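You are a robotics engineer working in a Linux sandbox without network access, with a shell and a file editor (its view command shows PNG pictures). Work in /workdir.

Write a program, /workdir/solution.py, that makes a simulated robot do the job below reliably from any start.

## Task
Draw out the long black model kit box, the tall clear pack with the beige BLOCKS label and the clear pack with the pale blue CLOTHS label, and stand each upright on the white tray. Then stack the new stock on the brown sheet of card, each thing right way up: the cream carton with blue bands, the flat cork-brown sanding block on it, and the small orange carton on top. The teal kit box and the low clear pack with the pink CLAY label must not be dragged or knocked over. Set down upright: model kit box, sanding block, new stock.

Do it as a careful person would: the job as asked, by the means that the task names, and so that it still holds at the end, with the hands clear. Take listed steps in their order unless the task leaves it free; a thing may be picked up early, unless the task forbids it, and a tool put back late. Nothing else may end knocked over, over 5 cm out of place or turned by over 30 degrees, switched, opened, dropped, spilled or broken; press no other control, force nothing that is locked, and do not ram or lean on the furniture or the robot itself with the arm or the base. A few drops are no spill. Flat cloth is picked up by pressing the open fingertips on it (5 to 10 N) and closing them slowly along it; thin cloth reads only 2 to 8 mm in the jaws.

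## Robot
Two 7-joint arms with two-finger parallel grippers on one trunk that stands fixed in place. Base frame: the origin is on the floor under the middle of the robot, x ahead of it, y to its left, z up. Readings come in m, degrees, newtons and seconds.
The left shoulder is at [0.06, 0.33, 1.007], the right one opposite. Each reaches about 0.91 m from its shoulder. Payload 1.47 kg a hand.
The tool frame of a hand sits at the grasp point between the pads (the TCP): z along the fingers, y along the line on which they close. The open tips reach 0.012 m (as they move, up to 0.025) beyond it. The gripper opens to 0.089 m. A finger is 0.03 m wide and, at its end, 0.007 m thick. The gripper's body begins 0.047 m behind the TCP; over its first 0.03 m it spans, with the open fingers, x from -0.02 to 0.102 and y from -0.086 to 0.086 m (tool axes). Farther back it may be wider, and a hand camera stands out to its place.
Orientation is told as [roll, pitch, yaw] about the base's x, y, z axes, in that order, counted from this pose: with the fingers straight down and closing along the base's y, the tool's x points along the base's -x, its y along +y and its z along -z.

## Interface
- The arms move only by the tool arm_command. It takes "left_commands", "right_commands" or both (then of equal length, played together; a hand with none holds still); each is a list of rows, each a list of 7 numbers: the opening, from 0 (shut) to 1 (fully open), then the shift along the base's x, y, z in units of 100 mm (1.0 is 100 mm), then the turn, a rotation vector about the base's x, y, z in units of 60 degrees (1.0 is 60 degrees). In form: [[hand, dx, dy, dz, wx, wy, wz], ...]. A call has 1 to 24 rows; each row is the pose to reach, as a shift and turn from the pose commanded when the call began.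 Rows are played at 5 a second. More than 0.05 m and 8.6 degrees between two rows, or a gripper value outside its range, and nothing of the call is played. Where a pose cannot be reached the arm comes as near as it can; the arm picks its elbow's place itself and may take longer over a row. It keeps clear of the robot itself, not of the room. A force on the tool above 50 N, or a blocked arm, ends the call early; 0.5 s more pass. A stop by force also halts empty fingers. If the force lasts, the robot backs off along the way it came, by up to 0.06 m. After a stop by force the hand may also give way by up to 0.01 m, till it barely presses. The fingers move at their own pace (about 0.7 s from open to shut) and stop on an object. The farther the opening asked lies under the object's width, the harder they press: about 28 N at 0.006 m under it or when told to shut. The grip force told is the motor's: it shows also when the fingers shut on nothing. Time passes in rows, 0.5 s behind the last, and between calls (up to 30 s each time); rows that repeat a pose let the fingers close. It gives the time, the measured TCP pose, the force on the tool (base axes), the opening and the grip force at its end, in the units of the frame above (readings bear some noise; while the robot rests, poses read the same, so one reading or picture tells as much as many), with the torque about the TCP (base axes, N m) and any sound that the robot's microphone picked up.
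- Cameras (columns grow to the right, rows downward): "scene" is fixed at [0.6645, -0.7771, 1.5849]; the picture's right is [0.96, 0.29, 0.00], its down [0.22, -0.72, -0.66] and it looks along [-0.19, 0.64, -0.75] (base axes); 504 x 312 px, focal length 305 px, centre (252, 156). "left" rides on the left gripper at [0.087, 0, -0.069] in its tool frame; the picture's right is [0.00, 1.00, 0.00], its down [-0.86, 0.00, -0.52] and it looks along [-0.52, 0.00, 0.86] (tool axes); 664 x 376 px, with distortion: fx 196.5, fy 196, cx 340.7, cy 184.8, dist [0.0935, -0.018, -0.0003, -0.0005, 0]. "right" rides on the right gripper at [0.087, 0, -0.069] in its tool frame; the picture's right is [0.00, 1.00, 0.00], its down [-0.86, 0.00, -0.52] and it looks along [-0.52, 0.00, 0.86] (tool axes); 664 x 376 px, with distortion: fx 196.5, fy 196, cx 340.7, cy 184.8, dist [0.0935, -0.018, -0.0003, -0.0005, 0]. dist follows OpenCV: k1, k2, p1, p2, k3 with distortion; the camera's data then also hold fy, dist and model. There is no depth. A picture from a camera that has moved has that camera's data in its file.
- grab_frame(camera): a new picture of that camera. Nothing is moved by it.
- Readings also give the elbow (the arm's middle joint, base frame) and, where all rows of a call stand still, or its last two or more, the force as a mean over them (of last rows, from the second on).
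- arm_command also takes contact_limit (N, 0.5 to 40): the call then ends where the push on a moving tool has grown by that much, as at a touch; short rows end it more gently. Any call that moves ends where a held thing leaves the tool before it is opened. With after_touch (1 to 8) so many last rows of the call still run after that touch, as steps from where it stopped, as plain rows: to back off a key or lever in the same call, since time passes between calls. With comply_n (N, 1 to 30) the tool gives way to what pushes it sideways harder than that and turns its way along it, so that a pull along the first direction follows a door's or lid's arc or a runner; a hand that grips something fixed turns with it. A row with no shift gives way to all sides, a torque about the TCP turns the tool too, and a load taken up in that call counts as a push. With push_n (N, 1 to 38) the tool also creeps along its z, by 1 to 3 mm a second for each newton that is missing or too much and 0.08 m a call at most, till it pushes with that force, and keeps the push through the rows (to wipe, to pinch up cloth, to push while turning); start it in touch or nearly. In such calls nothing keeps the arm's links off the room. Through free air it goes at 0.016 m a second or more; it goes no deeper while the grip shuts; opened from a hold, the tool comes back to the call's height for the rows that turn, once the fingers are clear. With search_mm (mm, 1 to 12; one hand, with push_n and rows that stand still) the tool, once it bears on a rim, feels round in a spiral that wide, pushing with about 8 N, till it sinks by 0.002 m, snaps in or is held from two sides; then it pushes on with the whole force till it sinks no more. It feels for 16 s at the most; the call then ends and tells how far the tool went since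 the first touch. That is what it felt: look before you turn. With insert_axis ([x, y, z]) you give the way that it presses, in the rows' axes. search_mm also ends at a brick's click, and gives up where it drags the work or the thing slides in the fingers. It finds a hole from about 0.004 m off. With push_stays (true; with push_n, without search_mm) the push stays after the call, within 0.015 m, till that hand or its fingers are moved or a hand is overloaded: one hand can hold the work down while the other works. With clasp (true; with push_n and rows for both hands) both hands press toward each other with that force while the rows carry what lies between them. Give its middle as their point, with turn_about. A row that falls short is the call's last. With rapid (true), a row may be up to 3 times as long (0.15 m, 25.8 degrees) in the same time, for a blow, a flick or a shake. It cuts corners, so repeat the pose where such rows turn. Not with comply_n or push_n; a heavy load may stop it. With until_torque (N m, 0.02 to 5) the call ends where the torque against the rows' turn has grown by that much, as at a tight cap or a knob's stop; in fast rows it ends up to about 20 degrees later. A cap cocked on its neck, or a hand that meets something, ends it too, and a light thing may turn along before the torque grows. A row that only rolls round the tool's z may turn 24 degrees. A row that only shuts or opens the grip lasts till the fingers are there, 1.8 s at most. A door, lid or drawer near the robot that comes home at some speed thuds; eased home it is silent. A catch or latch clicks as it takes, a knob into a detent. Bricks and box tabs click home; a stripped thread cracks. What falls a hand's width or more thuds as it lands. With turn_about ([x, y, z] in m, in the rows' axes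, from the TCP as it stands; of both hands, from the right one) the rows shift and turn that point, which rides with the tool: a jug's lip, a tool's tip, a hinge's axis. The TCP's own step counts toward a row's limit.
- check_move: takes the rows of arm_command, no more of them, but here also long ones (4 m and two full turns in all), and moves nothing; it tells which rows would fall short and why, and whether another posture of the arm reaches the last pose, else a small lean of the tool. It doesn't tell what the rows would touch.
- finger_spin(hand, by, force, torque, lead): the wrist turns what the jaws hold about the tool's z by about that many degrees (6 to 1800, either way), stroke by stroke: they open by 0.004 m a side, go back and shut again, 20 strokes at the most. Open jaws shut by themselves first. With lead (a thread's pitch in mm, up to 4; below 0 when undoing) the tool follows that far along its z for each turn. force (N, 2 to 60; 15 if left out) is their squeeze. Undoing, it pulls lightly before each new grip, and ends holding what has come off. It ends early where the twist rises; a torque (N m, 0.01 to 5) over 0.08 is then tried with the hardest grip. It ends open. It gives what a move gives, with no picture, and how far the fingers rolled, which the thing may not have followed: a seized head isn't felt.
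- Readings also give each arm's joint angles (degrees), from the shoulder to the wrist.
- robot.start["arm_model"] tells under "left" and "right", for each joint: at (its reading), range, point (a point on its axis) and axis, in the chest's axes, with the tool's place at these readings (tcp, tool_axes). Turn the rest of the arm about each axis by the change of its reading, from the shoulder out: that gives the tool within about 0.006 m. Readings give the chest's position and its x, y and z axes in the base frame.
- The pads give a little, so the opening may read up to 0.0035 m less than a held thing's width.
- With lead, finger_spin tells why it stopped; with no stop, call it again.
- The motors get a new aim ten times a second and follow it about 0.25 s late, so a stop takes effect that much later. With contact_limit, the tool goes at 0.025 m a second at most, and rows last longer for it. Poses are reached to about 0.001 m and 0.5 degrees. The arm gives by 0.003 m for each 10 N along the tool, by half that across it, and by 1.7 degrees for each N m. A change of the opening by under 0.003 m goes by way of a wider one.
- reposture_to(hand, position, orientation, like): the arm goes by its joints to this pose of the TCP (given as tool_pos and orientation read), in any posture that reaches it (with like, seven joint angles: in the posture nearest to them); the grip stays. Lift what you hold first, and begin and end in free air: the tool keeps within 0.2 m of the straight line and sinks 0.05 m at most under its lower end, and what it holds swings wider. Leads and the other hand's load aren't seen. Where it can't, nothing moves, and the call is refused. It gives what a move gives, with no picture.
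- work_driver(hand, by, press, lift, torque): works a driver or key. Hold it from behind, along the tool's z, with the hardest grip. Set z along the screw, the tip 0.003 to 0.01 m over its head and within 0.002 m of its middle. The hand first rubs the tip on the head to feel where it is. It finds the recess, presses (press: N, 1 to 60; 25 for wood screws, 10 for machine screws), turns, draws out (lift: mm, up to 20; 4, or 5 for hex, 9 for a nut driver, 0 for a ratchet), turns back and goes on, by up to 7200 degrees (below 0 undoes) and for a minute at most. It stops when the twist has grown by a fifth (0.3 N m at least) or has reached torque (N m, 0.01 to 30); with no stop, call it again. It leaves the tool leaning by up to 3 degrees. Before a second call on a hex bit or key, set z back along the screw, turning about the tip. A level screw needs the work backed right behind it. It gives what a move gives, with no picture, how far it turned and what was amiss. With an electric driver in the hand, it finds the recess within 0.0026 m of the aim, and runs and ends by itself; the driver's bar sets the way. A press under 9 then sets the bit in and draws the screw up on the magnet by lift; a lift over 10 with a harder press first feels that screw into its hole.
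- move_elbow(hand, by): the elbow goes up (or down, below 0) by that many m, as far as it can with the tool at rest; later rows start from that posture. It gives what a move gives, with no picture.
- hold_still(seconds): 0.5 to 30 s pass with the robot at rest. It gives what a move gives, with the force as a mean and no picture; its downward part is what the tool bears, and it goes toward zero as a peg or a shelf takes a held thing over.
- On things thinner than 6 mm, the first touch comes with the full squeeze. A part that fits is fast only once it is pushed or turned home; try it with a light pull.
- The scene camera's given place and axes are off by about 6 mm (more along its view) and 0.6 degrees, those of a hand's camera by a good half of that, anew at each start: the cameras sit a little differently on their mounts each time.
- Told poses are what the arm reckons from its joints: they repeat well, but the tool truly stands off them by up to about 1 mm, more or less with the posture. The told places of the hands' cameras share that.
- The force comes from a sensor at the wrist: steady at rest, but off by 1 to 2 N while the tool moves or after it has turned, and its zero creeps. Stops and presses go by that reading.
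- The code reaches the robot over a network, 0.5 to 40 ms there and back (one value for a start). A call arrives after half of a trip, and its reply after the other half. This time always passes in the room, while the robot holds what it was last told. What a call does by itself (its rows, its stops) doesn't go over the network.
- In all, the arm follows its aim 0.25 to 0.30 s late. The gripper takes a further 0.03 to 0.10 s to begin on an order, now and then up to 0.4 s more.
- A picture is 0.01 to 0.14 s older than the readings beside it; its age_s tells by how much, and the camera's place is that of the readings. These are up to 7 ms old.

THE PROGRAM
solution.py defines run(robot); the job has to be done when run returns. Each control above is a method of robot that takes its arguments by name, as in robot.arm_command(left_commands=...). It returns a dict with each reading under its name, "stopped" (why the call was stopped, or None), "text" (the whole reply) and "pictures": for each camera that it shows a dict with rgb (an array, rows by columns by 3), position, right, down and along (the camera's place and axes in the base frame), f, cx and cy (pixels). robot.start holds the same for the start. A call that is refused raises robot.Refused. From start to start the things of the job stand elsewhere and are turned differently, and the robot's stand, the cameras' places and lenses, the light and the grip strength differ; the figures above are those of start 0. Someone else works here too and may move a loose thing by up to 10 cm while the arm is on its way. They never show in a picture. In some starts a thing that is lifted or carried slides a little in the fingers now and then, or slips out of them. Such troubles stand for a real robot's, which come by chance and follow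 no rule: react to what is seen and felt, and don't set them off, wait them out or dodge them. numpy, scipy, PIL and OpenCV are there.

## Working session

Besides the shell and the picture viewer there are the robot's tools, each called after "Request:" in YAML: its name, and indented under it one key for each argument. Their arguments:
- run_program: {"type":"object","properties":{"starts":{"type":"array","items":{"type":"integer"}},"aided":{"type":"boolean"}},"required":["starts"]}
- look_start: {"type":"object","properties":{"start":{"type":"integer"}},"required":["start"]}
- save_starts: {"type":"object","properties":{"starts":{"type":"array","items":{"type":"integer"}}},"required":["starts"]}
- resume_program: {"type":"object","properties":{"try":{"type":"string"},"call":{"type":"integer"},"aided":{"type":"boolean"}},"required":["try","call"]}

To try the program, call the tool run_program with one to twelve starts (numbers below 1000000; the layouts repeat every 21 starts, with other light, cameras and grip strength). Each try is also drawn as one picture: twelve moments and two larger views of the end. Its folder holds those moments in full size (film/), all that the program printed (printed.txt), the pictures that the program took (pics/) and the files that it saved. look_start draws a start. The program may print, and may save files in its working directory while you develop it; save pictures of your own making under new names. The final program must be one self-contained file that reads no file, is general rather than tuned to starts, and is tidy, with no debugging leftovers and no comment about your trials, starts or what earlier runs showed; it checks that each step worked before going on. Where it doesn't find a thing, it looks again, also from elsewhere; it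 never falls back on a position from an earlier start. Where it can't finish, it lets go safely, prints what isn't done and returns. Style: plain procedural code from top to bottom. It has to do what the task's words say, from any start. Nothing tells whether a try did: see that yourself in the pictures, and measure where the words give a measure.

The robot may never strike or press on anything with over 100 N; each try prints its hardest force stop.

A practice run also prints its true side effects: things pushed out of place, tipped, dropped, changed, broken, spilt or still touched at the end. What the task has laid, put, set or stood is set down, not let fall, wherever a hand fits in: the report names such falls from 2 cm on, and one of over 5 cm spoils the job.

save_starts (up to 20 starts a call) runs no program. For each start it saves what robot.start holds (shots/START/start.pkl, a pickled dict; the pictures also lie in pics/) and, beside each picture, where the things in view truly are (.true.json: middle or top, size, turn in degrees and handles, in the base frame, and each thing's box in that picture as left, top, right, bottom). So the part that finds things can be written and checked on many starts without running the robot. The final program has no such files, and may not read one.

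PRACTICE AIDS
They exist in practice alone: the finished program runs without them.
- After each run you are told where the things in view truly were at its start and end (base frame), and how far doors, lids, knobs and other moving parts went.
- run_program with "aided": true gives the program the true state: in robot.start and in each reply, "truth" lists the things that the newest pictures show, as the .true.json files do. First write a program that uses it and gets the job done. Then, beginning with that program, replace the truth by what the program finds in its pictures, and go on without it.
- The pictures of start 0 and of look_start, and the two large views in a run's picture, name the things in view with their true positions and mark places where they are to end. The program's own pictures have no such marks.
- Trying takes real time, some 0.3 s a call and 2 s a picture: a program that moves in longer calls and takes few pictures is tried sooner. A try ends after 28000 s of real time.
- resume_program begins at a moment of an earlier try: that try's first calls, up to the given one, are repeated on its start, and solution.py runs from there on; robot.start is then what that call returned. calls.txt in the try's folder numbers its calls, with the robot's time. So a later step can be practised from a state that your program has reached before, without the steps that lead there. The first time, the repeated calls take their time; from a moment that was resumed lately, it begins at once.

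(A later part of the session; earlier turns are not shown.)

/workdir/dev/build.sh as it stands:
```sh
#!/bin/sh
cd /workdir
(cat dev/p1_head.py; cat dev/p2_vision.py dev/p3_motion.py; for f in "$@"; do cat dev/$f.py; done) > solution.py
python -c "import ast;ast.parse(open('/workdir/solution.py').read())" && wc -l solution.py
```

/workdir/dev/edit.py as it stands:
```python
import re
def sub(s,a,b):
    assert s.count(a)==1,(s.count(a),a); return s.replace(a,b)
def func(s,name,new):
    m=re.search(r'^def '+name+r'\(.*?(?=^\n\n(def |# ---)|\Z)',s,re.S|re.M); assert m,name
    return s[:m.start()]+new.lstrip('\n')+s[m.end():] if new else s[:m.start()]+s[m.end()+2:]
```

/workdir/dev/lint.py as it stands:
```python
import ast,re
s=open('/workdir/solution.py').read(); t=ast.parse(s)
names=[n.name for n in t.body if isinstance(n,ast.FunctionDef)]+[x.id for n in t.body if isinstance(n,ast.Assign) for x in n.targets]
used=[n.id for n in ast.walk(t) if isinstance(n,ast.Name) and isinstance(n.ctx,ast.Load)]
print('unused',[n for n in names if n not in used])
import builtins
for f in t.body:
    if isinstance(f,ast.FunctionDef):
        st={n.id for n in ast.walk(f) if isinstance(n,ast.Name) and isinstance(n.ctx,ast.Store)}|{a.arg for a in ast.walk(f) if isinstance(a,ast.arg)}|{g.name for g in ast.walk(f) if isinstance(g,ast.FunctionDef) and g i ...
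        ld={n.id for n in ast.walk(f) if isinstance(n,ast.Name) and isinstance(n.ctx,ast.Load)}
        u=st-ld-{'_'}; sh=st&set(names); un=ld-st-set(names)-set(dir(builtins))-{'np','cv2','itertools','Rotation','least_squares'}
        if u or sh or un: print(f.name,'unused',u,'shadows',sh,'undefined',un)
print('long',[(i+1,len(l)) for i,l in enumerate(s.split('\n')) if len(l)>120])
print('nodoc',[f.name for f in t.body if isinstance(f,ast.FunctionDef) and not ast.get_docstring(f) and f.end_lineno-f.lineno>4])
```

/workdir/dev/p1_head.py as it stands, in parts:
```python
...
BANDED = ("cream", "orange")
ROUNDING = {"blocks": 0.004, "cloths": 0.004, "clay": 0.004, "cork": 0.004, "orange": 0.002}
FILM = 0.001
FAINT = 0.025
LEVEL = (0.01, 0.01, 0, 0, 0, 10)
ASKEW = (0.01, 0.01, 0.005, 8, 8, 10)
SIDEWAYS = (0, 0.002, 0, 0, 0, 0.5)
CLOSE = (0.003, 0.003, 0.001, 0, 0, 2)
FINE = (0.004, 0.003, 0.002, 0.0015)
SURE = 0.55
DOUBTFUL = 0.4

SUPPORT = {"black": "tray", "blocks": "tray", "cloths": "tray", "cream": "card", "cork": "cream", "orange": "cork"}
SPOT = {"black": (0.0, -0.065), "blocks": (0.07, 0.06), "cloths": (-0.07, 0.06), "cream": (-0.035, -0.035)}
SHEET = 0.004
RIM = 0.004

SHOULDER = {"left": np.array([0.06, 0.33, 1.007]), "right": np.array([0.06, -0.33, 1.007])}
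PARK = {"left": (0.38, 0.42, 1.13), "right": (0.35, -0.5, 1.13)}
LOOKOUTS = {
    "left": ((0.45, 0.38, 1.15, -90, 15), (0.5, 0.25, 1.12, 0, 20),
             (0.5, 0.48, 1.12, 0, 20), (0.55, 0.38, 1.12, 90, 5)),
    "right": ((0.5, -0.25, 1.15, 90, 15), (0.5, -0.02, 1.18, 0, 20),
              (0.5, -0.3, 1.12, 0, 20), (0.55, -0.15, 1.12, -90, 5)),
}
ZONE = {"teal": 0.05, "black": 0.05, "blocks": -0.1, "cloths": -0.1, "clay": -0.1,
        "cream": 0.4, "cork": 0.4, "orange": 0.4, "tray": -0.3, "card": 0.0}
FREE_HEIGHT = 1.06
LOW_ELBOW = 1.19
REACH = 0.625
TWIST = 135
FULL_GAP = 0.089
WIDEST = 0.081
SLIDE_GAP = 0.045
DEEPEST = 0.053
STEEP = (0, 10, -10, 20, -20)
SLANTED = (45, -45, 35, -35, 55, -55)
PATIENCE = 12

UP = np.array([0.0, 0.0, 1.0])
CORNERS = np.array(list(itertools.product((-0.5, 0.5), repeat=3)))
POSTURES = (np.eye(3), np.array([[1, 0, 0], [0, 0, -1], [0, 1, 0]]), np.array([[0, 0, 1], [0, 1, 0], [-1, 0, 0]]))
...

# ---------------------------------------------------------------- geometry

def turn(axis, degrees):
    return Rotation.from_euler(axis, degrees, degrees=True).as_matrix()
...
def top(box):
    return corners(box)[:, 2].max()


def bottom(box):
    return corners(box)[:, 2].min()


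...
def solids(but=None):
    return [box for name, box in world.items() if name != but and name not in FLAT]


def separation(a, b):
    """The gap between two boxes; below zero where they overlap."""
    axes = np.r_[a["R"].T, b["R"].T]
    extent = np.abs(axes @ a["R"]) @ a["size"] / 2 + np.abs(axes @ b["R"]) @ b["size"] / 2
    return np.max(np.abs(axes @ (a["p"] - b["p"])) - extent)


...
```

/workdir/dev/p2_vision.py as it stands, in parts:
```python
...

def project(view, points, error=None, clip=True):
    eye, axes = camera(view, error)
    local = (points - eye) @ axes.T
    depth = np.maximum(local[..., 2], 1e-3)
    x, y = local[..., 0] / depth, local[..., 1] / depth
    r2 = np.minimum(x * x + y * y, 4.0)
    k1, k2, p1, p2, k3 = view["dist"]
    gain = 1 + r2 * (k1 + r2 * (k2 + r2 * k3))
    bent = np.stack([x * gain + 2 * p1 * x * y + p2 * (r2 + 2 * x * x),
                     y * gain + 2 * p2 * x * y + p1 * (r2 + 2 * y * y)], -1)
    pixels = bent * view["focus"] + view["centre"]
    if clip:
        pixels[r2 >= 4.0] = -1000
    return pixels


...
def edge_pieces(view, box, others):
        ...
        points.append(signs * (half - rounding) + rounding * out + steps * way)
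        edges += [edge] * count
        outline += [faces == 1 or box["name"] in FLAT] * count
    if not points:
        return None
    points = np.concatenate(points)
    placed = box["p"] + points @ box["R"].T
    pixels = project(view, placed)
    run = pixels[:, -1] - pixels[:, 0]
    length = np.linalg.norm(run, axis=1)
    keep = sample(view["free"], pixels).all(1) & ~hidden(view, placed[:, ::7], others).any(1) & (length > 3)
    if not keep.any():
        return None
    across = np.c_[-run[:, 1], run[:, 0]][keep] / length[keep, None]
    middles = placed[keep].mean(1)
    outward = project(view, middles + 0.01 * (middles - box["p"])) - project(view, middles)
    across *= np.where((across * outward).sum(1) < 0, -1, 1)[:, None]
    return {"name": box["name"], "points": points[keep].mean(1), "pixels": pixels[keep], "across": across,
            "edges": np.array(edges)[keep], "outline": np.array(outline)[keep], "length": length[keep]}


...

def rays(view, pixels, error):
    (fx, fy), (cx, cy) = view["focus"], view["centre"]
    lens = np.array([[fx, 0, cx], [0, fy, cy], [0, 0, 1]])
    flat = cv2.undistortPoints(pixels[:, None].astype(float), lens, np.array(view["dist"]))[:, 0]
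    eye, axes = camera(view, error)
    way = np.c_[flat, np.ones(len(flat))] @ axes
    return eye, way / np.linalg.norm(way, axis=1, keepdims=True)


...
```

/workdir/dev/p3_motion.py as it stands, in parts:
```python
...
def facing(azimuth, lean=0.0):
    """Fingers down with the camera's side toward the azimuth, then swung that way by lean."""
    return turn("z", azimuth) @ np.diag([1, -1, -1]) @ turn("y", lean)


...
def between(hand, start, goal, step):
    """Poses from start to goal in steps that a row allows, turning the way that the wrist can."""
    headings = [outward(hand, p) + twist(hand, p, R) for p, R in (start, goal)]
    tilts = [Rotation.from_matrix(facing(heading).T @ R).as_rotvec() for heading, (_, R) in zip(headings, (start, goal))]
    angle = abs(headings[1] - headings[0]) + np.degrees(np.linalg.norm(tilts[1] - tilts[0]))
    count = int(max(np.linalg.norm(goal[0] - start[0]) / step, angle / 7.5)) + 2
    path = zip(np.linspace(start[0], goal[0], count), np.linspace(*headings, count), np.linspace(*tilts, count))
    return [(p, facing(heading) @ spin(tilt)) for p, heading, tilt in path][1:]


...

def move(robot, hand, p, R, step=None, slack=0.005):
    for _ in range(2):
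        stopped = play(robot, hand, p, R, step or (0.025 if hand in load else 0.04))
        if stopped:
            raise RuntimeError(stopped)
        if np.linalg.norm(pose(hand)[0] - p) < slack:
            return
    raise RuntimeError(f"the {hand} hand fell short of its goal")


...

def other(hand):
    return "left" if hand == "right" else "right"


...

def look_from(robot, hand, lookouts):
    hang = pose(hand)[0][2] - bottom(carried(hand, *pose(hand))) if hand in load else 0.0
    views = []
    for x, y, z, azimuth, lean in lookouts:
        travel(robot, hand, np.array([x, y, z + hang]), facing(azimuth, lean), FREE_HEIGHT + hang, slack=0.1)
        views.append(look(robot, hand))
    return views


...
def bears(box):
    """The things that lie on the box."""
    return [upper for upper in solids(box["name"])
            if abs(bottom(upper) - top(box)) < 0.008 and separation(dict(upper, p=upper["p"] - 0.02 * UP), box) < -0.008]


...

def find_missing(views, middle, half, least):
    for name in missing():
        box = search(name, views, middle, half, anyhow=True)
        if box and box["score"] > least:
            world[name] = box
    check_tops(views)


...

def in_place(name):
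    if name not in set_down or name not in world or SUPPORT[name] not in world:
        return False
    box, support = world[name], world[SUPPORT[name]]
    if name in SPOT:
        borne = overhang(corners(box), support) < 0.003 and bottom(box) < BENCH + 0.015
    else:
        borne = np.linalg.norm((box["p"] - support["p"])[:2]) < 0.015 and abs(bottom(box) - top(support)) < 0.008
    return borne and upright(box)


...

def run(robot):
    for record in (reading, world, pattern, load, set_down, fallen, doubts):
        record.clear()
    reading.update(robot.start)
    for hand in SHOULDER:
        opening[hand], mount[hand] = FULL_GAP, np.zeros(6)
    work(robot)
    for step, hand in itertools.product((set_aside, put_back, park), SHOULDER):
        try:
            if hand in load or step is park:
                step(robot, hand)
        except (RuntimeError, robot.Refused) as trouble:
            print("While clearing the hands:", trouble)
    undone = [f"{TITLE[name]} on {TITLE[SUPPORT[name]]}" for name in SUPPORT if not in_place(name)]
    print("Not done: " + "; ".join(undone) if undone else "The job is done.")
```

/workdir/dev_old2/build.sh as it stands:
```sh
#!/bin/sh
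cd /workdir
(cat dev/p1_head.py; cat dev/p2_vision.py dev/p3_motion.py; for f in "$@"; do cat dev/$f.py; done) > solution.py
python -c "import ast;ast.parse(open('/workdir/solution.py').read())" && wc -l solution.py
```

```bash
cd /workdir; python - <<'E'
exec(open('dev/edit.py').read())
s=open('dev/p1_head.py').read()
a=s.index('ROUNDING ='); b=s.index('\n\n# ---------------------------------------------------------------- geometry')
s=s[:a]+'''ROUNDING = {"blocks": 0.004, "cloths": 0.004, "clay": 0.004, "cork": 0.004, "orange": 0.002}
FILM = 0.001  # how far a pack's wrapping stands out
SHEET = 0.004  # thickness of the card and of the tray's floor
RIM = 0.004  # width of the tray's rim

# The steps in their order, as what each thing is to stand on, and its place from the middle of that.
SUPPORT = {"black": "tray", "blocks": "tray", "cloths": "tray", "cream": "card", "cork": "cream", "orange": "cork"}
SPOT = {"black": (0.0, -0.065), "blocks": (0.07, 0.06), "cloths": (-0.07, 0.06), "cream": (-0.035, -0.035)}
PATIENCE = 12  # moves spent on one step at the most

# How far a box may be off when it is fitted: along three axes, then about them.
LEVEL = (0.01, 0.01, 0, 0, 0, 10)
ASKEW = (0.01, 0.01, 0.005, 8, 8, 10)
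SIDEWAYS = (0, 0.002, 0, 0, 0, 0.5)
CLOSE = (0.003, 0.003, 0.001, 0, 0, 2)
FINE = (0.004, 0.003, 0.002, 0.0015)  # how far edges are sought in each round of a close fit
FAINT = 0.025  # the contrast of an edge that counts half
SURE = 0.55  # agreement with the pictures above which a thing counts as seen
DOUBTFUL = 0.4  # and below which it counts as not there

# Poses for the first look over the bench, as x, y, z, azimuth and lean, and the y about which each thing is
# sought first.
LOOKOUTS = {
    "left": ((0.45, 0.38, 1.15, -90, 15), (0.5, 0.25, 1.12, 0, 20),
             (0.5, 0.48, 1.12, 0, 20), (0.55, 0.38, 1.12, 90, 5)),
    "right": ((0.5, -0.25, 1.15, 90, 15), (0.5, -0.02, 1.18, 0, 20),
              (0.5, -0.3, 1.12, 0, 20), (0.55, -0.15, 1.12, -90, 5)),
}
ZONE = {"teal": 0.05, "black": 0.05, "blocks": -0.1, "cloths": -0.1, "clay": -0.1,
        "cream": 0.4, "cork": 0.4, "orange": 0.4, "tray": -0.3, "card": 0.0}

SHOULDER = {"left": np.array([0.06, 0.33, 1.007]), "right": np.array([0.06, -0.33, 1.007])}
PARK = {"left": (0.38, 0.42, 1.13), "right": (0.35, -0.5, 1.13)}
FREE_HEIGHT = 1.06  # an empty hand passes over everything at this height
LOW_ELBOW = 1.19  # under this height the forearm comes near the tall boxes
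REACH = 0.625  # from the shoulder to the wrist
TWIST = 135  # how far the hand is turned to either side at the most
FULL_GAP = 0.089
WIDEST = 0.081  # the widest thing that the fingers go round
SLIDE_GAP = 0.045  # the opening for sliding a thing with the fingertips
DEEPEST = 0.053  # how far the fingertips go down a thing's sides at the most
STEEP = (0, 10, -10, 20, -20)  # leans of the hand for carrying a thing
SLANTED = (45, -45, 35, -35, 55, -55)  # and for turning it over

UP = np.array([0.0, 0.0, 1.0])
CORNERS = np.array(list(itertools.product((-0.5, 0.5), repeat=3)))
POSTURES = (np.eye(3), np.array([[1, 0, 0], [0, 0, -1], [0, 1, 0]]), np.array([[0, 0, 1], [0, 1, 0], [-1, 0, 0]]))

reading = {}  # the robot's newest readings
opening = {}  # by hand: the gap that the fingers are told to keep
mount = {}  # by hand: how far its camera sits off the given place and axes
load = {}  # by hand: the held box, in the tool frame
world = {}  # by name: the box, with its middle p and axes R
pattern = {}  # by name: the print on the thing's top
set_down = set()  # things that have been set down in their places
fallen = set()  # things that may lie on any face
doubts = []  # what has been looked into since the last grip
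'''+s[b:]
open('dev/p1_head.py','w').write(s)
s=open('dev/p2_vision.py').read()
s=sub(s,'''    run = pixels[:, -1] - pixels[:, 0]
    length = np.linalg.norm(run, axis=1)''','''    course = pixels[:, -1] - pixels[:, 0]
    length = np.linalg.norm(course, axis=1)''')
s=sub(s,'np.c_[-run[:, 1], run[:, 0]]','np.c_[-course[:, 1], course[:, 0]]')
s=sub(s,'    outward = project(','    away = project(')
s=sub(s,'(across * outward)','(across * away)')
s=sub(s,'''def project(view, points, error=None, clip=True):
''','''def project(view, points, error=None, clip=True):
    """The pixels at which the points appear; with clip, points outside the lens's field land off the picture."""
''')
s=sub(s,'''def rays(view, pixels, error):
''','''def rays(view, pixels, error):
    """The camera's place and the directions in which it sees these pixels."""
''')
open('dev/p2_vision.py','w').write(s)
s=open('dev/p3_motion.py').read()
s=s.replace('def other(hand)','def other_hand(hand)').replace('other(hand)','other_hand(hand)')
s=sub(s,'''    tilts = [Rotation.from_matrix(facing(heading).T @ R).as_rotvec() for heading, (_, R) in zip(headings, (start, goal))]
''','''    tilts = [Rotation.from_matrix(facing(heading).T @ R).as_rotvec()
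             for heading, (_, R) in zip(headings, (start, goal))]
''')
s=sub(s,'''    return [upper for upper in solids(box["name"])
            if abs(bottom(upper) - top(box)) < 0.008 and separation(dict(upper, p=upper["p"] - 0.02 * UP), box) < -0.008]''','''    return [upper for upper in solids(box["name"]) if abs(bottom(upper) - top(box)) < 0.008
            and separation(dict(upper, p=upper["p"] - 0.02 * UP), box) < -0.008]''')
for sig,doc in (('def move(robot, hand, p, R, step=None, slack=0.005):','Go to the pose through free air, and make sure that the hand got there.'),
  ('def look_from(robot, hand, lookouts):','A view from each lookout, raised by as much as a held thing hangs down.'),
  ('def find_missing(views, middle, half, least):','Seek the missing things within half of middle, and take those that agree better than least as found.'),
  ('def in_place(name):','Whether the thing has been set down and, as last seen, stands upright and well within its support.'),
  ('def run(robot):','Do the job, leave the hands empty and clear, and tell what is not done.')):
    s=sub(s,sig+'\n',sig+'\n    """'+doc+'"""\n')
open('dev/p3_motion.py','w').write(s)
E
dev/build.sh; python dev/lint.py; sed -n 1,50p solution.py; grep -n "start\b\|trial\|debug" solution.py
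```

```text
1331 solution.py
unused ['run']
work unused set() shadows set() undefined {'trouble'}
run unused set() shadows set() undefined {'trouble'}
long []
nodoc ['look']
"""Clear three things from the card onto the tray, then stack the new stock on the card.

Every thing is a box of known size. The hand cameras find and measure the boxes by their edges
and colours, a model of the hand chooses grips that keep clear of the neighbours, and each step
is checked by sight or touch before the next one begins. Lengths are in m, angles in degrees.
"""
import itertools

import cv2
import numpy as np
from scipy.optimize import least_squares
from scipy.spatial.transform import Rotation

BENCH = 0.8
SIZE = {
    "black": (0.3, 0.076, 0.176),
    "teal": (0.3, 0.084, 0.181),
    "blocks": (0.08, 0.055, 0.11),
    "cloths": (0.1, 0.06, 0.08),
    "clay": (0.115, 0.05, 0.04),
    "cream": (0.115, 0.07, 0.076),
    "cork": (0.11, 0.062, 0.03),
    "orange": (0.085, 0.057, 0.045),
    "tray": (0.33, 0.235, 0.013),
    "card": (0.275, 0.31, 0.004),
}
TITLE = {
    "black": "the black kit box", "teal": "the teal kit box", "blocks": "the BLOCKS pack",
    "cloths": "the CLOTHS pack", "clay": "the CLAY pack", "cream": "the cream carton",
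    "cork": "the sanding block", "orange": "the orange carton", "tray": "the tray", "card": "the card",
}
FLAT = ("tray", "card")
KITS = ("black", "teal")
PACKS = ("blocks", "cloths", "clay")
BANDED = ("cream", "orange")
ROUNDING = {"blocks": 0.004, "cloths": 0.004, "clay": 0.004, "cork": 0.004, "orange": 0.002}
FILM = 0.001  # how far a pack's wrapping stands out
SHEET = 0.004  # thickness of the card and of the tray's floor
RIM = 0.004  # width of the tray's rim

# The steps in their order, as what each thing is to stand on, and its place from the middle of that.
SUPPORT = {"black": "tray", "blocks": "tray", "cloths": "tray", "cream": "card", "cork": "cream", "orange": "cork"}
SPOT = {"black": (0.0, -0.065), "blocks": (0.07, 0.06), "cloths": (-0.07, 0.06), "cream": (-0.035, -0.035)}
PATIENCE = 12  # moves spent on one step at the most

# How far a box may be off when it is fitted: along three axes, then about them.
LEVEL = (0.01, 0.01, 0, 0, 0, 10)
ASKEW = (0.01, 0.01, 0.005, 8, 8, 10)
SIDEWAYS = (0, 0.002, 0, 0, 0, 0.5)
CLOSE = (0.003, 0.003, 0.001, 0, 0, 2)
266:        start = (eye - box["p"]) @ box["R"]
269:        a, b = (-half - start) / way, (half - start) / way
651:def between(hand, start, goal, step):
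652:    """Poses from start to goal in steps that a row allows, turning the way that the wrist can."""
653:    headings = [outward(hand, p) + twist(hand, p, R) for p, R in (start, goal)]
655:             for heading, (_, R) in zip(headings, (start, goal))]
657:    count = int(max(np.linalg.norm(goal[0] - start[0]) / step, angle / 7.5)) + 2
658:    path = zip(np.linspace(start[0], goal[0], count), np.linspace(*headings, count), np.linspace(*tilts, count))
1320:    reading.update(robot.start)
```

Request:
run_program:
  starts: [217,218,219,220,221,222,223,224,225,226,227,228]

```text
start 217: the program ran to its end; ended at 287 s after 153 calls; force stops 0; side effects: none; picture: runs/016_start217/film.png
truly, at the start (base frame, m): model kit box middle [0.57, -0.028, 0.892], turned -90.0 degrees; drying tray middle [0.61, -0.361, 0.806], turned 0.0 degrees; sanding block pack middle [0.692, -0.155, 0.859], turned -134.0 degrees; cloth pack middle [0.565, -0.156, 0.844], turned -90.0 degrees; putty box middle [0.48, 0.214, 0.838], turned 87.0 degrees; cardboard sheet middle [0.6, -0.05, 0.802], turned 0.0 degrees; sanding block middle [0.618, 0.207, 0.815], turned 167.0 degrees; sanding sponge pack middle [0.564, 0.465, 0.822], turned 70.0 degrees; model kit box middle [0.63, 0.055, 0.894], turned -90.0 degrees; clay pack middle [0.57, -0.216, 0.823], turned 0.0 degrees
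truly, at the end (base frame, m): model kit box middle [0.609, -0.424, 0.892], turned -89.0 degrees; drying tray middle [0.61, -0.361, 0.806], turned 0.0 degrees; sanding block pack middle [0.679, -0.292, 0.859], turned -90.0 degrees; cloth pack middle [0.54, -0.289, 0.844], turned -90.0 degrees; putty box middle [0.567, -0.09, 0.842], turned 0.0 degrees; cardboard sheet middle [0.6, -0.05, 0.802], turned 0.0 degrees; sanding block middle [0.565, -0.09, 0.895], turned 180.0 degrees; sanding sponge pack middle [0.564, -0.09, 0.932], turned 90.0 degrees; model kit box middle [0.63, 0.055, 0.894], turned -90.0 degrees; clay pack middle [0.57, -0.216, 0.823], turned 0.0 degrees; support raft middle [0.5, -0.6, 0.812], turned -90.0 degrees; printed hull middle [0.6, -0.65, 0.815], turned -90.0 degrees
truly, parts that move: curing chamber door turns from 0 (shut) to 115 (open) degrees: 0 at the start, 0 to 0 on the way, 0 at the end
The job is done.

start 218: the program ran to its end; ended at 310 s after 164 calls; force stops 0; side effects: none; picture: runs/016_start218/film.png
truly, at the start (base frame, m): model kit box middle [0.47, -0.028, 0.892], turned -90.0 degrees; drying tray middle [0.51, -0.361, 0.806], turned 0.0 degrees; sanding block pack middle [0.455, -0.096, 0.859], turned -90.0 degrees; cloth pack middle [0.465, -0.156, 0.844], turned -90.0 degrees; putty box middle [0.377, 0.21, 0.838], turned -95.0 degrees; cardboard sheet middle [0.5, -0.05, 0.802], turned 0.0 degrees; sanding block middle [0.554, 0.189, 0.815], turned -10.0 degrees; sanding sponge pack middle [0.432, 0.406, 0.822], turned 25.0 degrees; model kit box middle [0.53, 0.055, 0.894], turned -90.0 degrees; clay pack middle [0.47, -0.215, 0.823], turned 0.0 degrees; printed turret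 middle [0.72, 0.24, 0.817], turned -70.0 degrees; printed cockpit middle [0.72, 0.16, 0.814], turned -70.0 degrees; steel parts tray middle [0.72, 0.2, 0.81], turned -88.0 degrees; turret print middle [0.74, -0.018, 0.921], turned -90.0 degrees; printed cockpit middle [0.67, 0.42, 0.812], turned -90.0 degrees; cockpit print middle [0.74, -0.08, 0.918], turned -90.0 degrees
truly, at the end (base frame, m): model kit box middle [0.51, -0.426, 0.892], turned -90.0 degrees; drying tray middle [0.51, -0.361, 0.806], turned 0.0 degrees; sanding block pack middle [0.579, -0.289, 0.859], turned -90.0 degrees; cloth pack middle [0.441, -0.289, 0.844], turned -90.0 degrees; putty box middle [0.465, -0.091, 0.842], turned -180.0 degrees; cardboard sheet middle [0.5, -0.05, 0.802], turned 0.0 degrees; sanding block middle [0.464, -0.092, 0.895], turned 0.0 degrees; sanding sponge pack middle [0.461, -0.093, 0.932], turned 90.0 degrees; model kit box middle [0.53, 0.055, 0.894], turned -90.0 degrees; clay pack middle [0.47, -0.215, 0.823], turned 0.0 degrees; support raft middle [0.4, -0.6, 0.812], turned -90.0 degrees; printed hull middle [0.5, -0.65, 0.815], turned -90.0 degrees; printed cockpit middle [0.67, 0.42, 0.812], turned -90.0 degrees; printed collar middle [0.67, 0.51, 0.813], turned -50.0 degrees
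truly, parts that move: curing chamber door turns from 0 (shut) to 115 (open) degrees: 0 at the start, 0 to 0 on the way, 0 at the end
Looking again: the sanding block is not seen under the hand
The job is done.

start 219: the program ran to its end; ended at 294 s after 159 calls; force stops 0; side effects: none; picture: runs/016_start219/film.png
truly, at the start (base frame, m): model kit box middle [0.52, -0.028, 0.892], turned -90.0 degrees; drying tray middle [0.56, -0.361, 0.806], turned 0.0 degrees; sanding block pack middle [0.505, -0.096, 0.859], turned -90.0 degrees; cloth pack middle [0.515, -0.156, 0.844], turned -90.0 degrees; putty box middle [0.461, 0.197, 0.838], turned -40.0 degrees; cardboard sheet middle [0.55, -0.05, 0.802], turned 0.0 degrees; sanding block middle [0.628, 0.191, 0.815], turned 98.0 degrees; sanding sponge pack middle [0.514, 0.403, 0.822], turned 124.0 degrees; model kit box middle [0.58, 0.055, 0.894], turned -90.0 degrees; clay pack middle [0.52, -0.215, 0.823], turned 0.0 degrees
truly, at the end (base frame, m): model kit box middle [0.56, -0.424, 0.892], turned -90.0 degrees; drying tray middle [0.56, -0.361, 0.806], turned 0.0 degrees; sanding block pack middle [0.629, -0.29, 0.859], turned -90.0 degrees; cloth pack middle [0.49, -0.289, 0.844], turned -90.0 degrees; putty box middle [0.516, -0.088, 0.842], turned 0.0 degrees; cardboard sheet middle [0.55, -0.05, 0.802], turned 0.0 degrees; sanding block middle [0.517, -0.088, 0.895], turned 0.0 degrees; sanding sponge pack middle [0.515, -0.089, 0.932], turned 90.0 degrees; model kit box middle [0.58, 0.055, 0.894], turned -90.0 degrees; clay pack middle [0.52, -0.215, 0.823], turned 0.0 degrees; support raft middle [0.45, -0.6, 0.812], turned -90.0 degrees; printed hull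 middle [0.55, -0.65, 0.815], turned -90.0 degrees
truly, parts that move: curing chamber door turns from 0 (shut) to 115 (open) degrees: 0 at the start, 0 to 0 on the way, 0 at the end
Looking again: the cream carton is not where it was
The job is done.

start 220: the program ran to its end; ended at 285 s after 152 calls; force stops 0; side effects: none; picture: runs/016_start220/film.png
truly, at the start (base frame, m): model kit box middle [0.47, 0.022, 0.892], turned -90.0 degrees; drying tray middle [0.51, -0.311, 0.806], turned 0.0 degrees; sanding block pack middle [0.455, -0.046, 0.859], turned -90.0 degrees; cloth pack middle [0.465, -0.106, 0.844], turned -90.0 degrees; putty box middle [0.437, 0.28, 0.838], turned -58.0 degrees; cardboard sheet middle [0.5, 0.0, 0.802], turned 0.0 degrees; sanding block middle [0.558, 0.241, 0.815], turned -84.0 degrees; sanding sponge pack middle [0.463, 0.434, 0.822], turned -32.0 degrees; model kit box middle [0.53, 0.105, 0.894], turned -90.0 degrees; clay pack middle [0.47, -0.165, 0.823], turned 0.0 degrees; cockpit print middle [0.74, -0.03, 0.918], turned -90.0 degrees; turret print middle [0.74, 0.032, 0.921], turned -90.0 degrees
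truly, at the end (base frame, m): model kit box middle [0.51, -0.373, 0.892], turned -90.0 degrees; drying tray middle [0.51, -0.311, 0.806], turned 0.0 degrees; sanding block pack middle [0.58, -0.24, 0.859], turned -90.0 degrees; cloth pack middle [0.441, -0.238, 0.844], turned -89.0 degrees; putty box middle [0.467, -0.039, 0.842], turned 0.0 degrees; cardboard sheet middle [0.5, 0.0, 0.802], turned 0.0 degrees; sanding block middle [0.466, -0.039, 0.895], turned -180.0 degrees; sanding sponge pack middle [0.466, -0.039, 0.932], turned -90.0 degrees; model kit box middle [0.53, 0.105, 0.894], turned -90.0 degrees; clay pack middle [0.47, -0.165, 0.823], turned 0.0 degrees; support raft middle [0.4, -0.55, 0.812], turned -90.0 degrees; printed hull middle [0.5, -0.6, 0.815], turned -90.0 degrees; printed cockpit middle [0.67, 0.47, 0.812], turned -90.0 degrees; masking tape middle [0.64, -0.575, 0.809], turned -90.0 degrees
truly, parts that move: curing chamber door turns from 0 (shut) to 115 (open) degrees: 0 at the start, 0 to 0 on the way, 0 at the end
The job is done.

start 221: the program ran to its end; ended at 296 s after 151 calls; force stops 0; side effects: none; picture: runs/016_start221/film.png
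truly, at the start (base frame, m): model kit box middle [0.57, -0.028, 0.892], turned -90.0 degrees; drying tray middle [0.61, -0.361, 0.806], turned 0.0 degrees; sanding block pack middle [0.555, -0.096, 0.859], turned -90.0 degrees; cloth pack middle [0.565, -0.156, 0.844], turned -90.0 degrees; putty box middle [0.537, 0.184, 0.838], turned 11.0 degrees; cardboard sheet middle [0.6, -0.05, 0.802], turned 0.0 degrees; sanding block middle [0.684, 0.274, 0.815], turned 67.0 degrees; sanding sponge pack middle [0.59, 0.469, 0.822], turned 122.0 degrees; model kit box middle [0.63, 0.055, 0.894], turned -90.0 degrees; clay pack middle [0.57, -0.215, 0.823], turned 0.0 degrees
truly, at the end (base frame, m): model kit box middle [0.609, -0.429, 0.892], turned -90.0 degrees; drying tray middle [0.61, -0.361, 0.806], turned 0.0 degrees; sanding block pack middle [0.679, -0.294, 0.859], turned -90.0 degrees; cloth pack middle [0.539, -0.293, 0.844], turned -90.0 degrees; putty box middle [0.565, -0.09, 0.842], turned 0.0 degrees; cardboard sheet middle [0.6, -0.05, 0.802], turned 0.0 degrees; sanding block middle [0.565, -0.09, 0.895], turned -1.0 degrees; sanding sponge pack middle [0.565, -0.09, 0.932], turned 90.0 degrees; model kit box middle [0.63, 0.055, 0.894], turned -90.0 degrees; clay pack middle [0.57, -0.215, 0.823], turned 0.0 degrees; support raft middle [0.5, -0.6, 0.812], turned -90.0 degrees; printed hull middle [0.6, -0.65, 0.815], turned -90.0 degrees
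truly, parts that move: curing chamber door turns from 0 (shut) to 115 (open) degrees: 0 at the start, 0 to 0 on the way, 0 at the end
The job is done.

start 222: the program ran to its end; ended at 324 s after 179 calls; force stops 0; side effects: none; picture: runs/016_start222/film.png
truly, at the start (base frame, m): model kit box middle [0.52, 0.022, 0.892], turned -90.0 degrees; drying tray middle [0.56, -0.311, 0.806], turned 0.0 degrees; sanding block pack middle [0.505, -0.046, 0.859], turned -90.0 degrees; cloth pack middle [0.515, -0.106, 0.844], turned -90.0 degrees; putty box middle [0.492, 0.284, 0.838], turned 175.0 degrees; cardboard sheet middle [0.55, 0.0, 0.802], turned 0.0 degrees; sanding block middle [0.624, 0.375, 0.815], turned 125.0 degrees; sanding sponge pack middle [0.504, 0.447, 0.822], turned 37.0 degrees; model kit box middle [0.58, 0.105, 0.894], turned -90.0 degrees; clay pack middle [0.52, -0.165, 0.823], turned 0.0 degrees; cockpit print middle [0.79, -0.03, 0.918], turned -90.0 degrees
truly, at the end (base frame, m): model kit box middle [0.558, -0.373, 0.892], turned -90.0 degrees; drying tray middle [0.56, -0.311, 0.806], turned 0.0 degrees; sanding block pack middle [0.629, -0.237, 0.859], turned -90.0 degrees; cloth pack middle [0.489, -0.238, 0.844], turned -90.0 degrees; putty box middle [0.516, -0.038, 0.842], turned 180.0 degrees; cardboard sheet middle [0.55, 0.0, 0.802], turned 0.0 degrees; sanding block middle [0.517, -0.037, 0.895], turned 180.0 degrees; sanding sponge pack middle [0.517, -0.037, 0.932], turned 90.0 degrees; model kit box middle [0.58, 0.105, 0.894], turned -90.0 degrees; clay pack middle [0.52, -0.165, 0.823], turned 0.0 degrees; support raft middle [0.45, -0.55, 0.812], turned -90.0 degrees; printed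 hull middle [0.55, -0.6, 0.815], turned -90.0 degrees
truly, parts that move: curing chamber door turns from 0 (shut) to 115 (open) degrees: 0 at the start, 0 to 0 on the way, 0 at the end; kitchen scale tare button slides from 0 (shut) to 2 (open) mm: -0 at the start, -0 to -0 on the way, -0 at the end
Looking again: the cream carton is not where it was
The job is done.

start 223: the program ran to its end; ended at 328 s after 165 calls; force stops 0; side effects: none; picture: runs/016_start223/film.png
truly, at the start (base frame, m): model kit box middle [0.47, -0.028, 0.892], turned -90.0 degrees; drying tray middle [0.51, -0.361, 0.806], turned 0.0 degrees; sanding block pack middle [0.455, -0.096, 0.859], turned -90.0 degrees; cloth pack middle [0.465, -0.156, 0.844], turned -90.0 degrees; putty box middle [0.399, 0.196, 0.838], turned -102.0 degrees; cardboard sheet middle [0.5, -0.05, 0.802], turned 0.0 degrees; sanding block middle [0.57, 0.283, 0.815], turned 3.0 degrees; sanding sponge pack middle [0.42, 0.499, 0.822], turned -136.0 degrees; model kit box middle [0.53, 0.055, 0.894], turned -90.0 degrees; clay pack middle [0.47, -0.215, 0.823], turned 0.0 degrees; cockpit print middle [0.74, -0.08, 0.918], turned -90.0 degrees; turret print middle [0.74, -0.018, 0.921], turned -90.0 degrees; loaded build plate middle [0.74, -0.05, 0.856], turned -90.0 degrees
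truly, at the end (base frame, m): model kit box middle [0.508, -0.425, 0.892], turned -90.0 degrees; drying tray middle [0.51, -0.361, 0.806], turned 0.0 degrees; sanding block pack middle [0.58, -0.292, 0.859], turned -90.0 degrees; cloth pack middle [0.439, -0.291, 0.844], turned -90.0 degrees; putty box middle [0.466, -0.09, 0.842], turned 180.0 degrees; cardboard sheet middle [0.5, -0.05, 0.802], turned 0.0 degrees; sanding block middle [0.463, -0.09, 0.895], turned 0.0 degrees; sanding sponge pack middle [0.463, -0.09, 0.932], turned -90.0 degrees; model kit box middle [0.53, 0.055, 0.894], turned -90.0 degrees; clay pack middle [0.47, -0.215, 0.823], turned 0.0 degrees; support raft middle [0.4, -0.6, 0.812], turned -90.0 degrees; printed hull middle [0.5, -0.65, 0.815], turned -90.0 degrees; printed cockpit middle [0.67, 0.42, 0.812], turned -90.0 degrees; printed collar middle [0.67, 0.51, 0.813], turned -50.0 degrees
truly, parts that move: curing chamber door turns from 0 (shut) to 115 (open) degrees: 0 at the start, 0 to 0 on the way, 0 at the end
Looking again: the black kit box slipped out of the fingers
The job is done.

start 224: the program ran to its end; ended at 389 s after 197 calls; force stops 0; side effects: none; picture: runs/016_start224/film.png
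truly, at the start (base frame, m): model kit box middle [0.57, 0.072, 0.892], turned -90.0 degrees; drying tray middle [0.61, -0.261, 0.806], turned 0.0 degrees; sanding block pack middle [0.555, 0.004, 0.859], turned -90.0 degrees; cloth pack middle [0.565, -0.056, 0.844], turned -90.0 degrees; putty box middle [0.525, 0.511, 0.838], turned -11.0 degrees; cardboard sheet middle [0.6, 0.05, 0.802], turned 0.0 degrees; sanding block middle [0.67, 0.256, 0.815], turned -5.0 degrees; sanding sponge pack middle [0.664, 0.627, 0.822], turned -113.0 degrees; model kit box middle [0.63, 0.155, 0.894], turned -90.0 degrees; clay pack middle [0.57, -0.115, 0.823], turned 0.0 degrees
truly, at the end (base frame, m): model kit box middle [0.609, -0.323, 0.892], turned -90.0 degrees; drying tray middle [0.61, -0.261, 0.806], turned 0.0 degrees; sanding block pack middle [0.678, -0.189, 0.859], turned -90.0 degrees; cloth pack middle [0.539, -0.209, 0.844], turned 0.0 degrees; putty box middle [0.565, 0.01, 0.842], turned 0.0 degrees; cardboard sheet middle [0.6, 0.05, 0.802], turned 0.0 degrees; sanding block middle [0.566, 0.011, 0.895], turned 0.0 degrees; sanding sponge pack middle [0.565, 0.011, 0.932], turned -90.0 degrees; model kit box middle [0.63, 0.155, 0.894], turned -90.0 degrees; clay pack middle [0.57, -0.116, 0.823], turned 0.0 degrees; support raft middle [0.5, -0.5, 0.812], turned -90.0 degrees; printed hull middle [0.6, -0.55, 0.815], turned -90.0 degrees
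truly, parts that move: curing chamber door turns from 0 (shut) to 115 (open) degrees: 0 at the start, 0 to 0 on the way, 0 at the end
Looking again: the black kit box slipped out of the fingers
Looking again: the CLOTHS pack slipped out of the fingers
The job is done.

start 225: the program ran to its end; ended at 300 s after 159 calls; force stops 0; side effects: none; picture: runs/016_start225/film.png
truly, at the start (base frame, m): model kit box middle [0.47, 0.022, 0.892], turned -90.0 degrees; drying tray middle [0.51, -0.311, 0.806], turned 0.0 degrees; sanding block pack middle [0.455, -0.046, 0.859], turned -90.0 degrees; cloth pack middle [0.465, -0.106, 0.844], turned -90.0 degrees; putty box middle [0.465, 0.392, 0.838], turned -172.0 degrees; cardboard sheet middle [0.5, 0.0, 0.802], turned 0.0 degrees; sanding block middle [0.563, 0.213, 0.815], turned -165.0 degrees; sanding sponge pack middle [0.443, 0.484, 0.822], turned 103.0 degrees; model kit box middle [0.53, 0.105, 0.894], turned -90.0 degrees; clay pack middle [0.47, -0.165, 0.823], turned 0.0 degrees; cockpit print middle [0.74, -0.03, 0.918], turned -90.0 degrees; turret print middle [0.74, 0.032, 0.921], turned -90.0 degrees; loaded build plate middle [0.74, 0.0, 0.856], turned -90.0 degrees
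truly, at the end (base frame, m): model kit box middle [0.509, -0.373, 0.892], turned -90.0 degrees; drying tray middle [0.51, -0.311, 0.806], turned 0.0 degrees; sanding block pack middle [0.58, -0.24, 0.859], turned -90.0 degrees; cloth pack middle [0.441, -0.238, 0.844], turned -90.0 degrees; putty box middle [0.465, -0.039, 0.842], turned 180.0 degrees; cardboard sheet middle [0.5, 0.0, 0.802], turned 0.0 degrees; sanding block middle [0.464, -0.039, 0.895], turned 180.0 degrees; sanding sponge pack middle [0.465, -0.04, 0.932], turned 90.0 degrees; model kit box middle [0.53, 0.105, 0.894], turned -90.0 degrees; clay pack middle [0.47, -0.165, 0.823], turned 0.0 degrees; support raft middle [0.4, -0.55, 0.812], turned -90.0 degrees; printed hull middle [0.5, -0.6, 0.815], turned -90.0 degrees; printed cockpit middle [0.67, 0.47, 0.812], turned -90.0 degrees; masking tape middle [0.64, -0.575, 0.809], turned -90.0 degrees
truly, parts that move: curing chamber door turns from 0 (shut) to 115 (open) degrees: 0 at the start, 0 to 0 on the way, 0 at the end
Looking again: the sanding block is not where it was
The job is done.

start 226: the program ran to its end; ended at 293 s after 150 calls; force stops 0; side effects: none; picture: runs/016_start226/film.png
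truly, at the start (base frame, m): model kit box middle [0.52, 0.022, 0.892], turned -90.0 degrees; drying tray middle [0.56, -0.311, 0.806], turned 0.0 degrees; sanding block pack middle [0.653, -0.095, 0.859], turned -11.0 degrees; cloth pack middle [0.472, -0.073, 0.844], turned -79.0 degrees; putty box middle [0.448, 0.354, 0.838], turned -147.0 degrees; cardboard sheet middle [0.55, 0.0, 0.802], turned 0.0 degrees; sanding block middle [0.617, 0.311, 0.815], turned -122.0 degrees; sanding sponge pack middle [0.431, 0.545, 0.822], turned 30.0 degrees; model kit box middle [0.58, 0.105, 0.894], turned -90.0 degrees; clay pack middle [0.52, -0.166, 0.823], turned 0.0 degrees
truly, at the end (base frame, m): model kit box middle [0.559, -0.373, 0.892], turned -90.0 degrees; drying tray middle [0.56, -0.311, 0.806], turned 0.0 degrees; sanding block pack middle [0.629, -0.24, 0.859], turned -90.0 degrees; cloth pack middle [0.489, -0.259, 0.844], turned 1.0 degrees; putty box middle [0.516, -0.039, 0.842], turned -180.0 degrees; cardboard sheet middle [0.55, 0.0, 0.802], turned 0.0 degrees; sanding block middle [0.516, -0.039, 0.895], turned 180.0 degrees; sanding sponge pack middle [0.514, -0.039, 0.932], turned 89.0 degrees; model kit box middle [0.58, 0.105, 0.894], turned -90.0 degrees; clay pack middle [0.52, -0.166, 0.823], turned 0.0 degrees; support raft middle [0.45, -0.55, 0.812], turned -90.0 degrees; printed hull middle [0.55, -0.6, 0.815], turned -90.0 degrees
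truly, parts that move: curing chamber door turns from 0 (shut) to 115 (open) degrees: 0 at the start, 0 to 0 on the way, 0 at the end; kitchen scale tare button slides from 0 (shut) to 2 (open) mm: -0 at the start, -0 to -0 on the way, -0 at the end
The job is done.

start 227: the program ran to its end; ended at 295 s after 151 calls; force stops 0; side effects: none; picture: runs/016_start227/film.png
truly, at the start (base frame, m): model kit box middle [0.52, 0.022, 0.892], turned -90.0 degrees; drying tray middle [0.56, -0.311, 0.806], turned 0.0 degrees; sanding block pack middle [0.505, -0.046, 0.859], turned -90.0 degrees; cloth pack middle [0.515, -0.106, 0.844], turned -90.0 degrees; putty box middle [0.532, 0.257, 0.838], turned 85.0 degrees; cardboard sheet middle [0.55, 0.0, 0.802], turned 0.0 degrees; sanding block middle [0.638, 0.23, 0.815], turned -67.0 degrees; sanding sponge pack middle [0.472, 0.523, 0.822], turned -59.0 degrees; model kit box middle [0.58, 0.105, 0.894], turned -90.0 degrees; clay pack middle [0.52, -0.165, 0.823], turned 0.0 degrees
truly, at the end (base frame, m): model kit box middle [0.56, -0.375, 0.892], turned -90.0 degrees; drying tray middle [0.56, -0.311, 0.806], turned 0.0 degrees; sanding block pack middle [0.63, -0.243, 0.859], turned -90.0 degrees; cloth pack middle [0.489, -0.241, 0.844], turned -90.0 degrees; putty box middle [0.516, -0.039, 0.842], turned -1.0 degrees; cardboard sheet middle [0.55, 0.0, 0.802], turned 0.0 degrees; sanding block middle [0.516, -0.039, 0.895], turned 180.0 degrees; sanding sponge pack middle [0.514, -0.039, 0.932], turned -91.0 degrees; model kit box middle [0.58, 0.105, 0.894], turned -90.0 degrees; clay pack middle [0.52, -0.168, 0.823], turned 0.0 degrees; support raft middle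 [0.45, -0.55, 0.812], turned -90.0 degrees; printed hull middle [0.55, -0.6, 0.815], turned -90.0 degrees
truly, parts that move: curing chamber door turns from 0 (shut) to 115 (open) degrees: 0 at the start, 0 to 0 on the way, 0 at the end
The job is done.

start 228: the program ran to its end; ended at 282 s after 149 calls; force stops 0; side effects: none; picture: runs/016_start228/film.png
truly, at the start (base frame, m): model kit box middle [0.57, 0.022, 0.892], turned -90.0 degrees; drying tray middle [0.61, -0.311, 0.806], turned 0.0 degrees; sanding block pack middle [0.555, -0.046, 0.859], turned -90.0 degrees; cloth pack middle [0.565, -0.106, 0.844], turned -90.0 degrees; putty box middle [0.487, 0.254, 0.838], turned -9.0 degrees; cardboard sheet middle [0.6, 0.0, 0.802], turned 0.0 degrees; sanding block middle [0.672, 0.379, 0.815], turned 21.0 degrees; sanding sponge pack middle [0.486, 0.401, 0.822], turned -29.0 degrees; model kit box middle [0.63, 0.105, 0.894], turned -90.0 degrees; clay pack middle [0.57, -0.165, 0.823], turned 0.0 degrees
truly, at the end (base frame, m): model kit box middle [0.609, -0.374, 0.892], turned -90.0 degrees; drying tray middle [0.61, -0.311, 0.806], turned 0.0 degrees; sanding block pack middle [0.681, -0.239, 0.859], turned -90.0 degrees; cloth pack middle [0.539, -0.238, 0.844], turned -89.0 degrees; putty box middle [0.568, -0.038, 0.842], turned 0.0 degrees; cardboard sheet middle [0.6, 0.0, 0.802], turned 0.0 degrees; sanding block middle [0.567, -0.038, 0.895], turned 0.0 degrees; sanding sponge pack middle [0.566, -0.037, 0.932], turned -90.0 degrees; model kit box middle [0.63, 0.105, 0.894], turned -90.0 degrees; clay pack middle [0.57, -0.165, 0.823], turned 0.0 degrees; support raft middle [0.5, -0.55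, 0.812], turned -90.0 degrees
truly, parts that move: curing chamber door turns from 0 (shut) to 115 (open) degrees: 0 at the start, 0 to 0 on the way, 0 at the end
The job is done.
```

View /workdir/runs/016_start224/film.png

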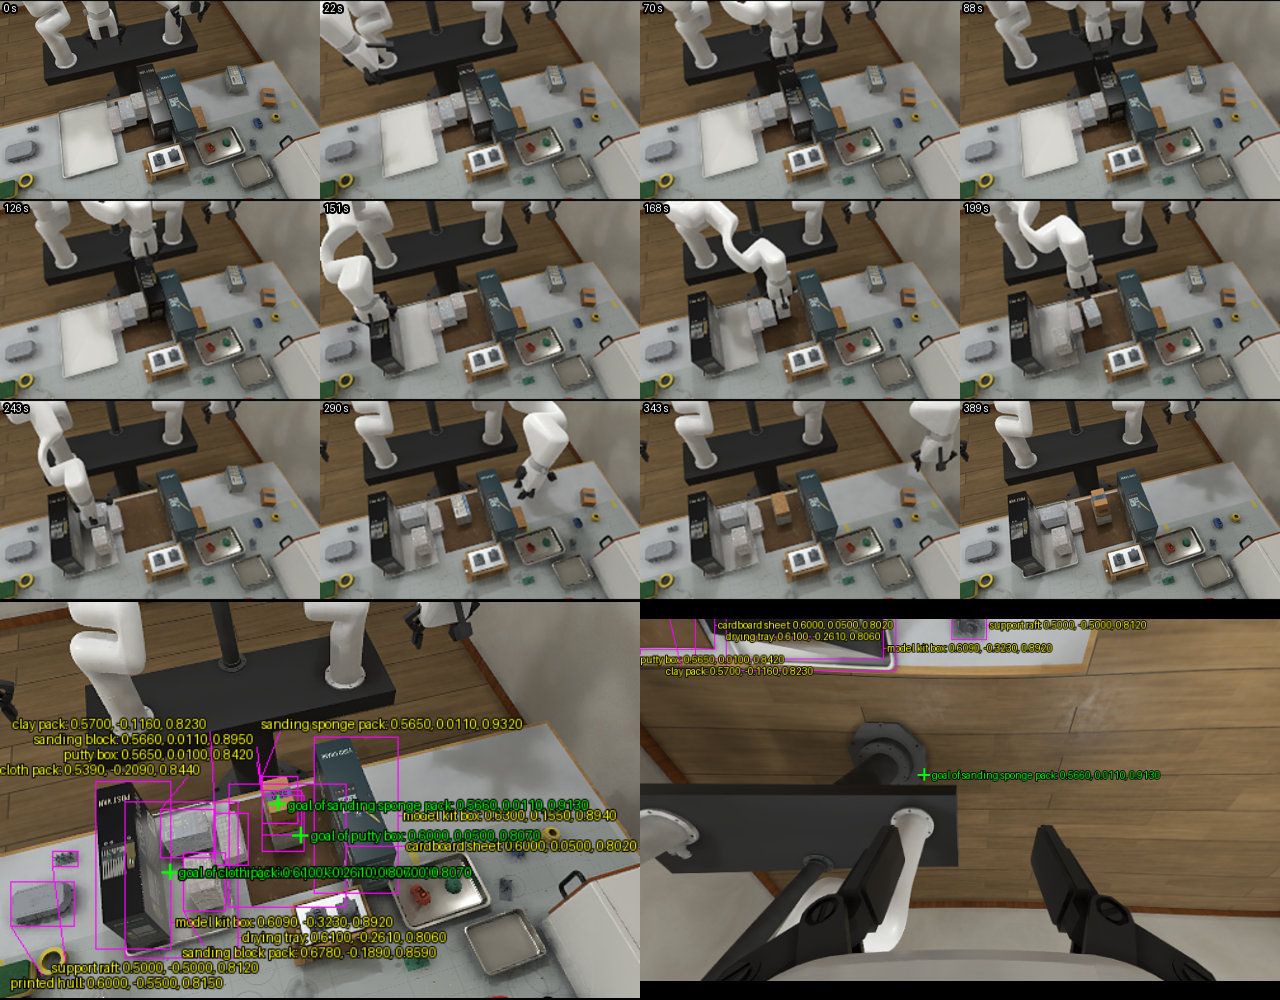

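View /workdir/runs/016_start227/film.png

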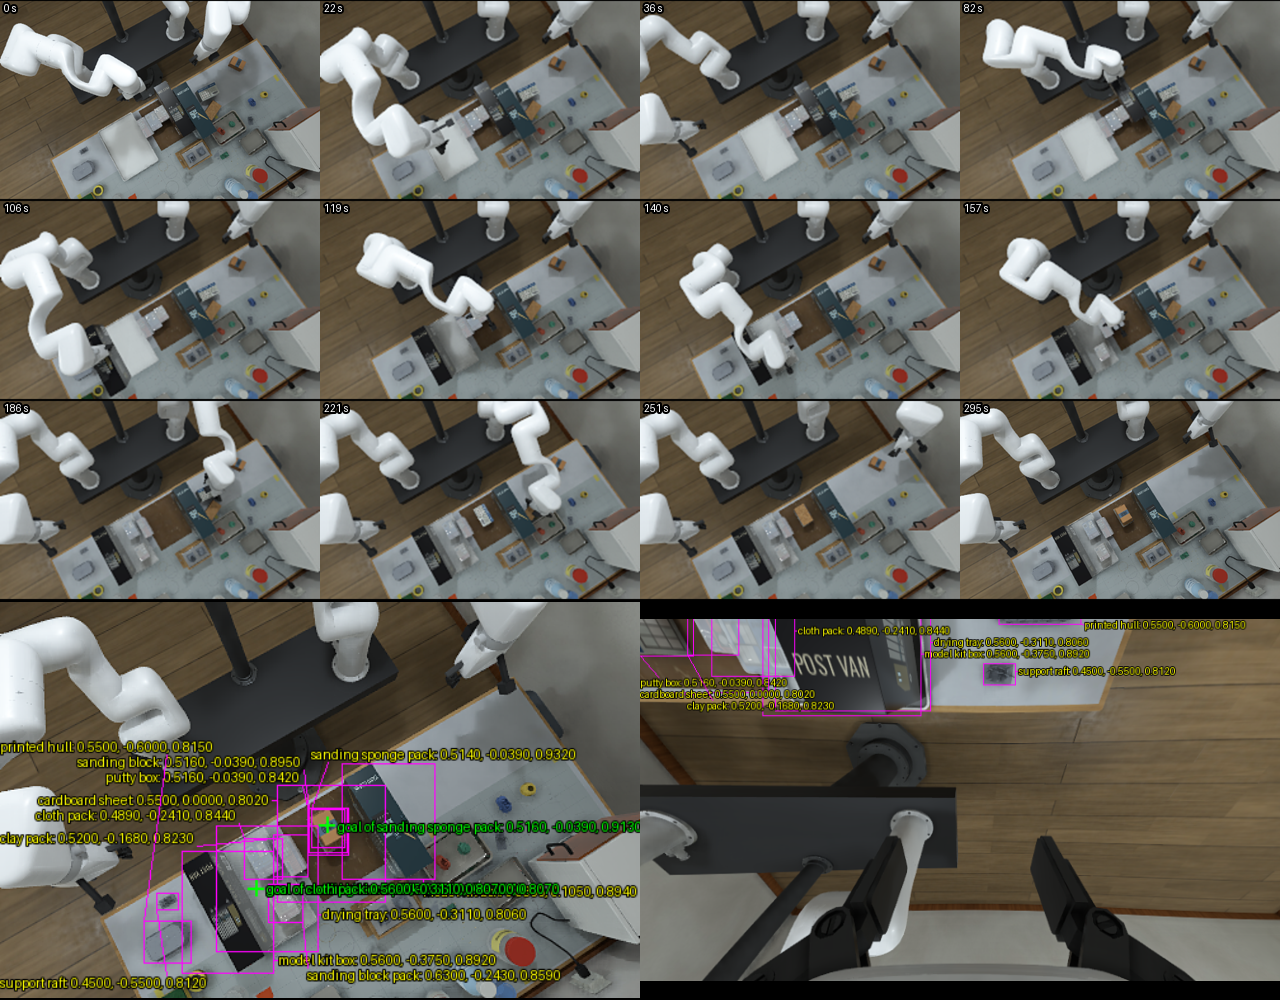

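```bash
cd /workdir; mkdir -p dev_old3; cp dev/p?_*.py solution.py dev_old3/
```

```text
(no output)
```

```bash
cd /workdir; dev/build.sh spy
```

```text
1410 solution.py
```

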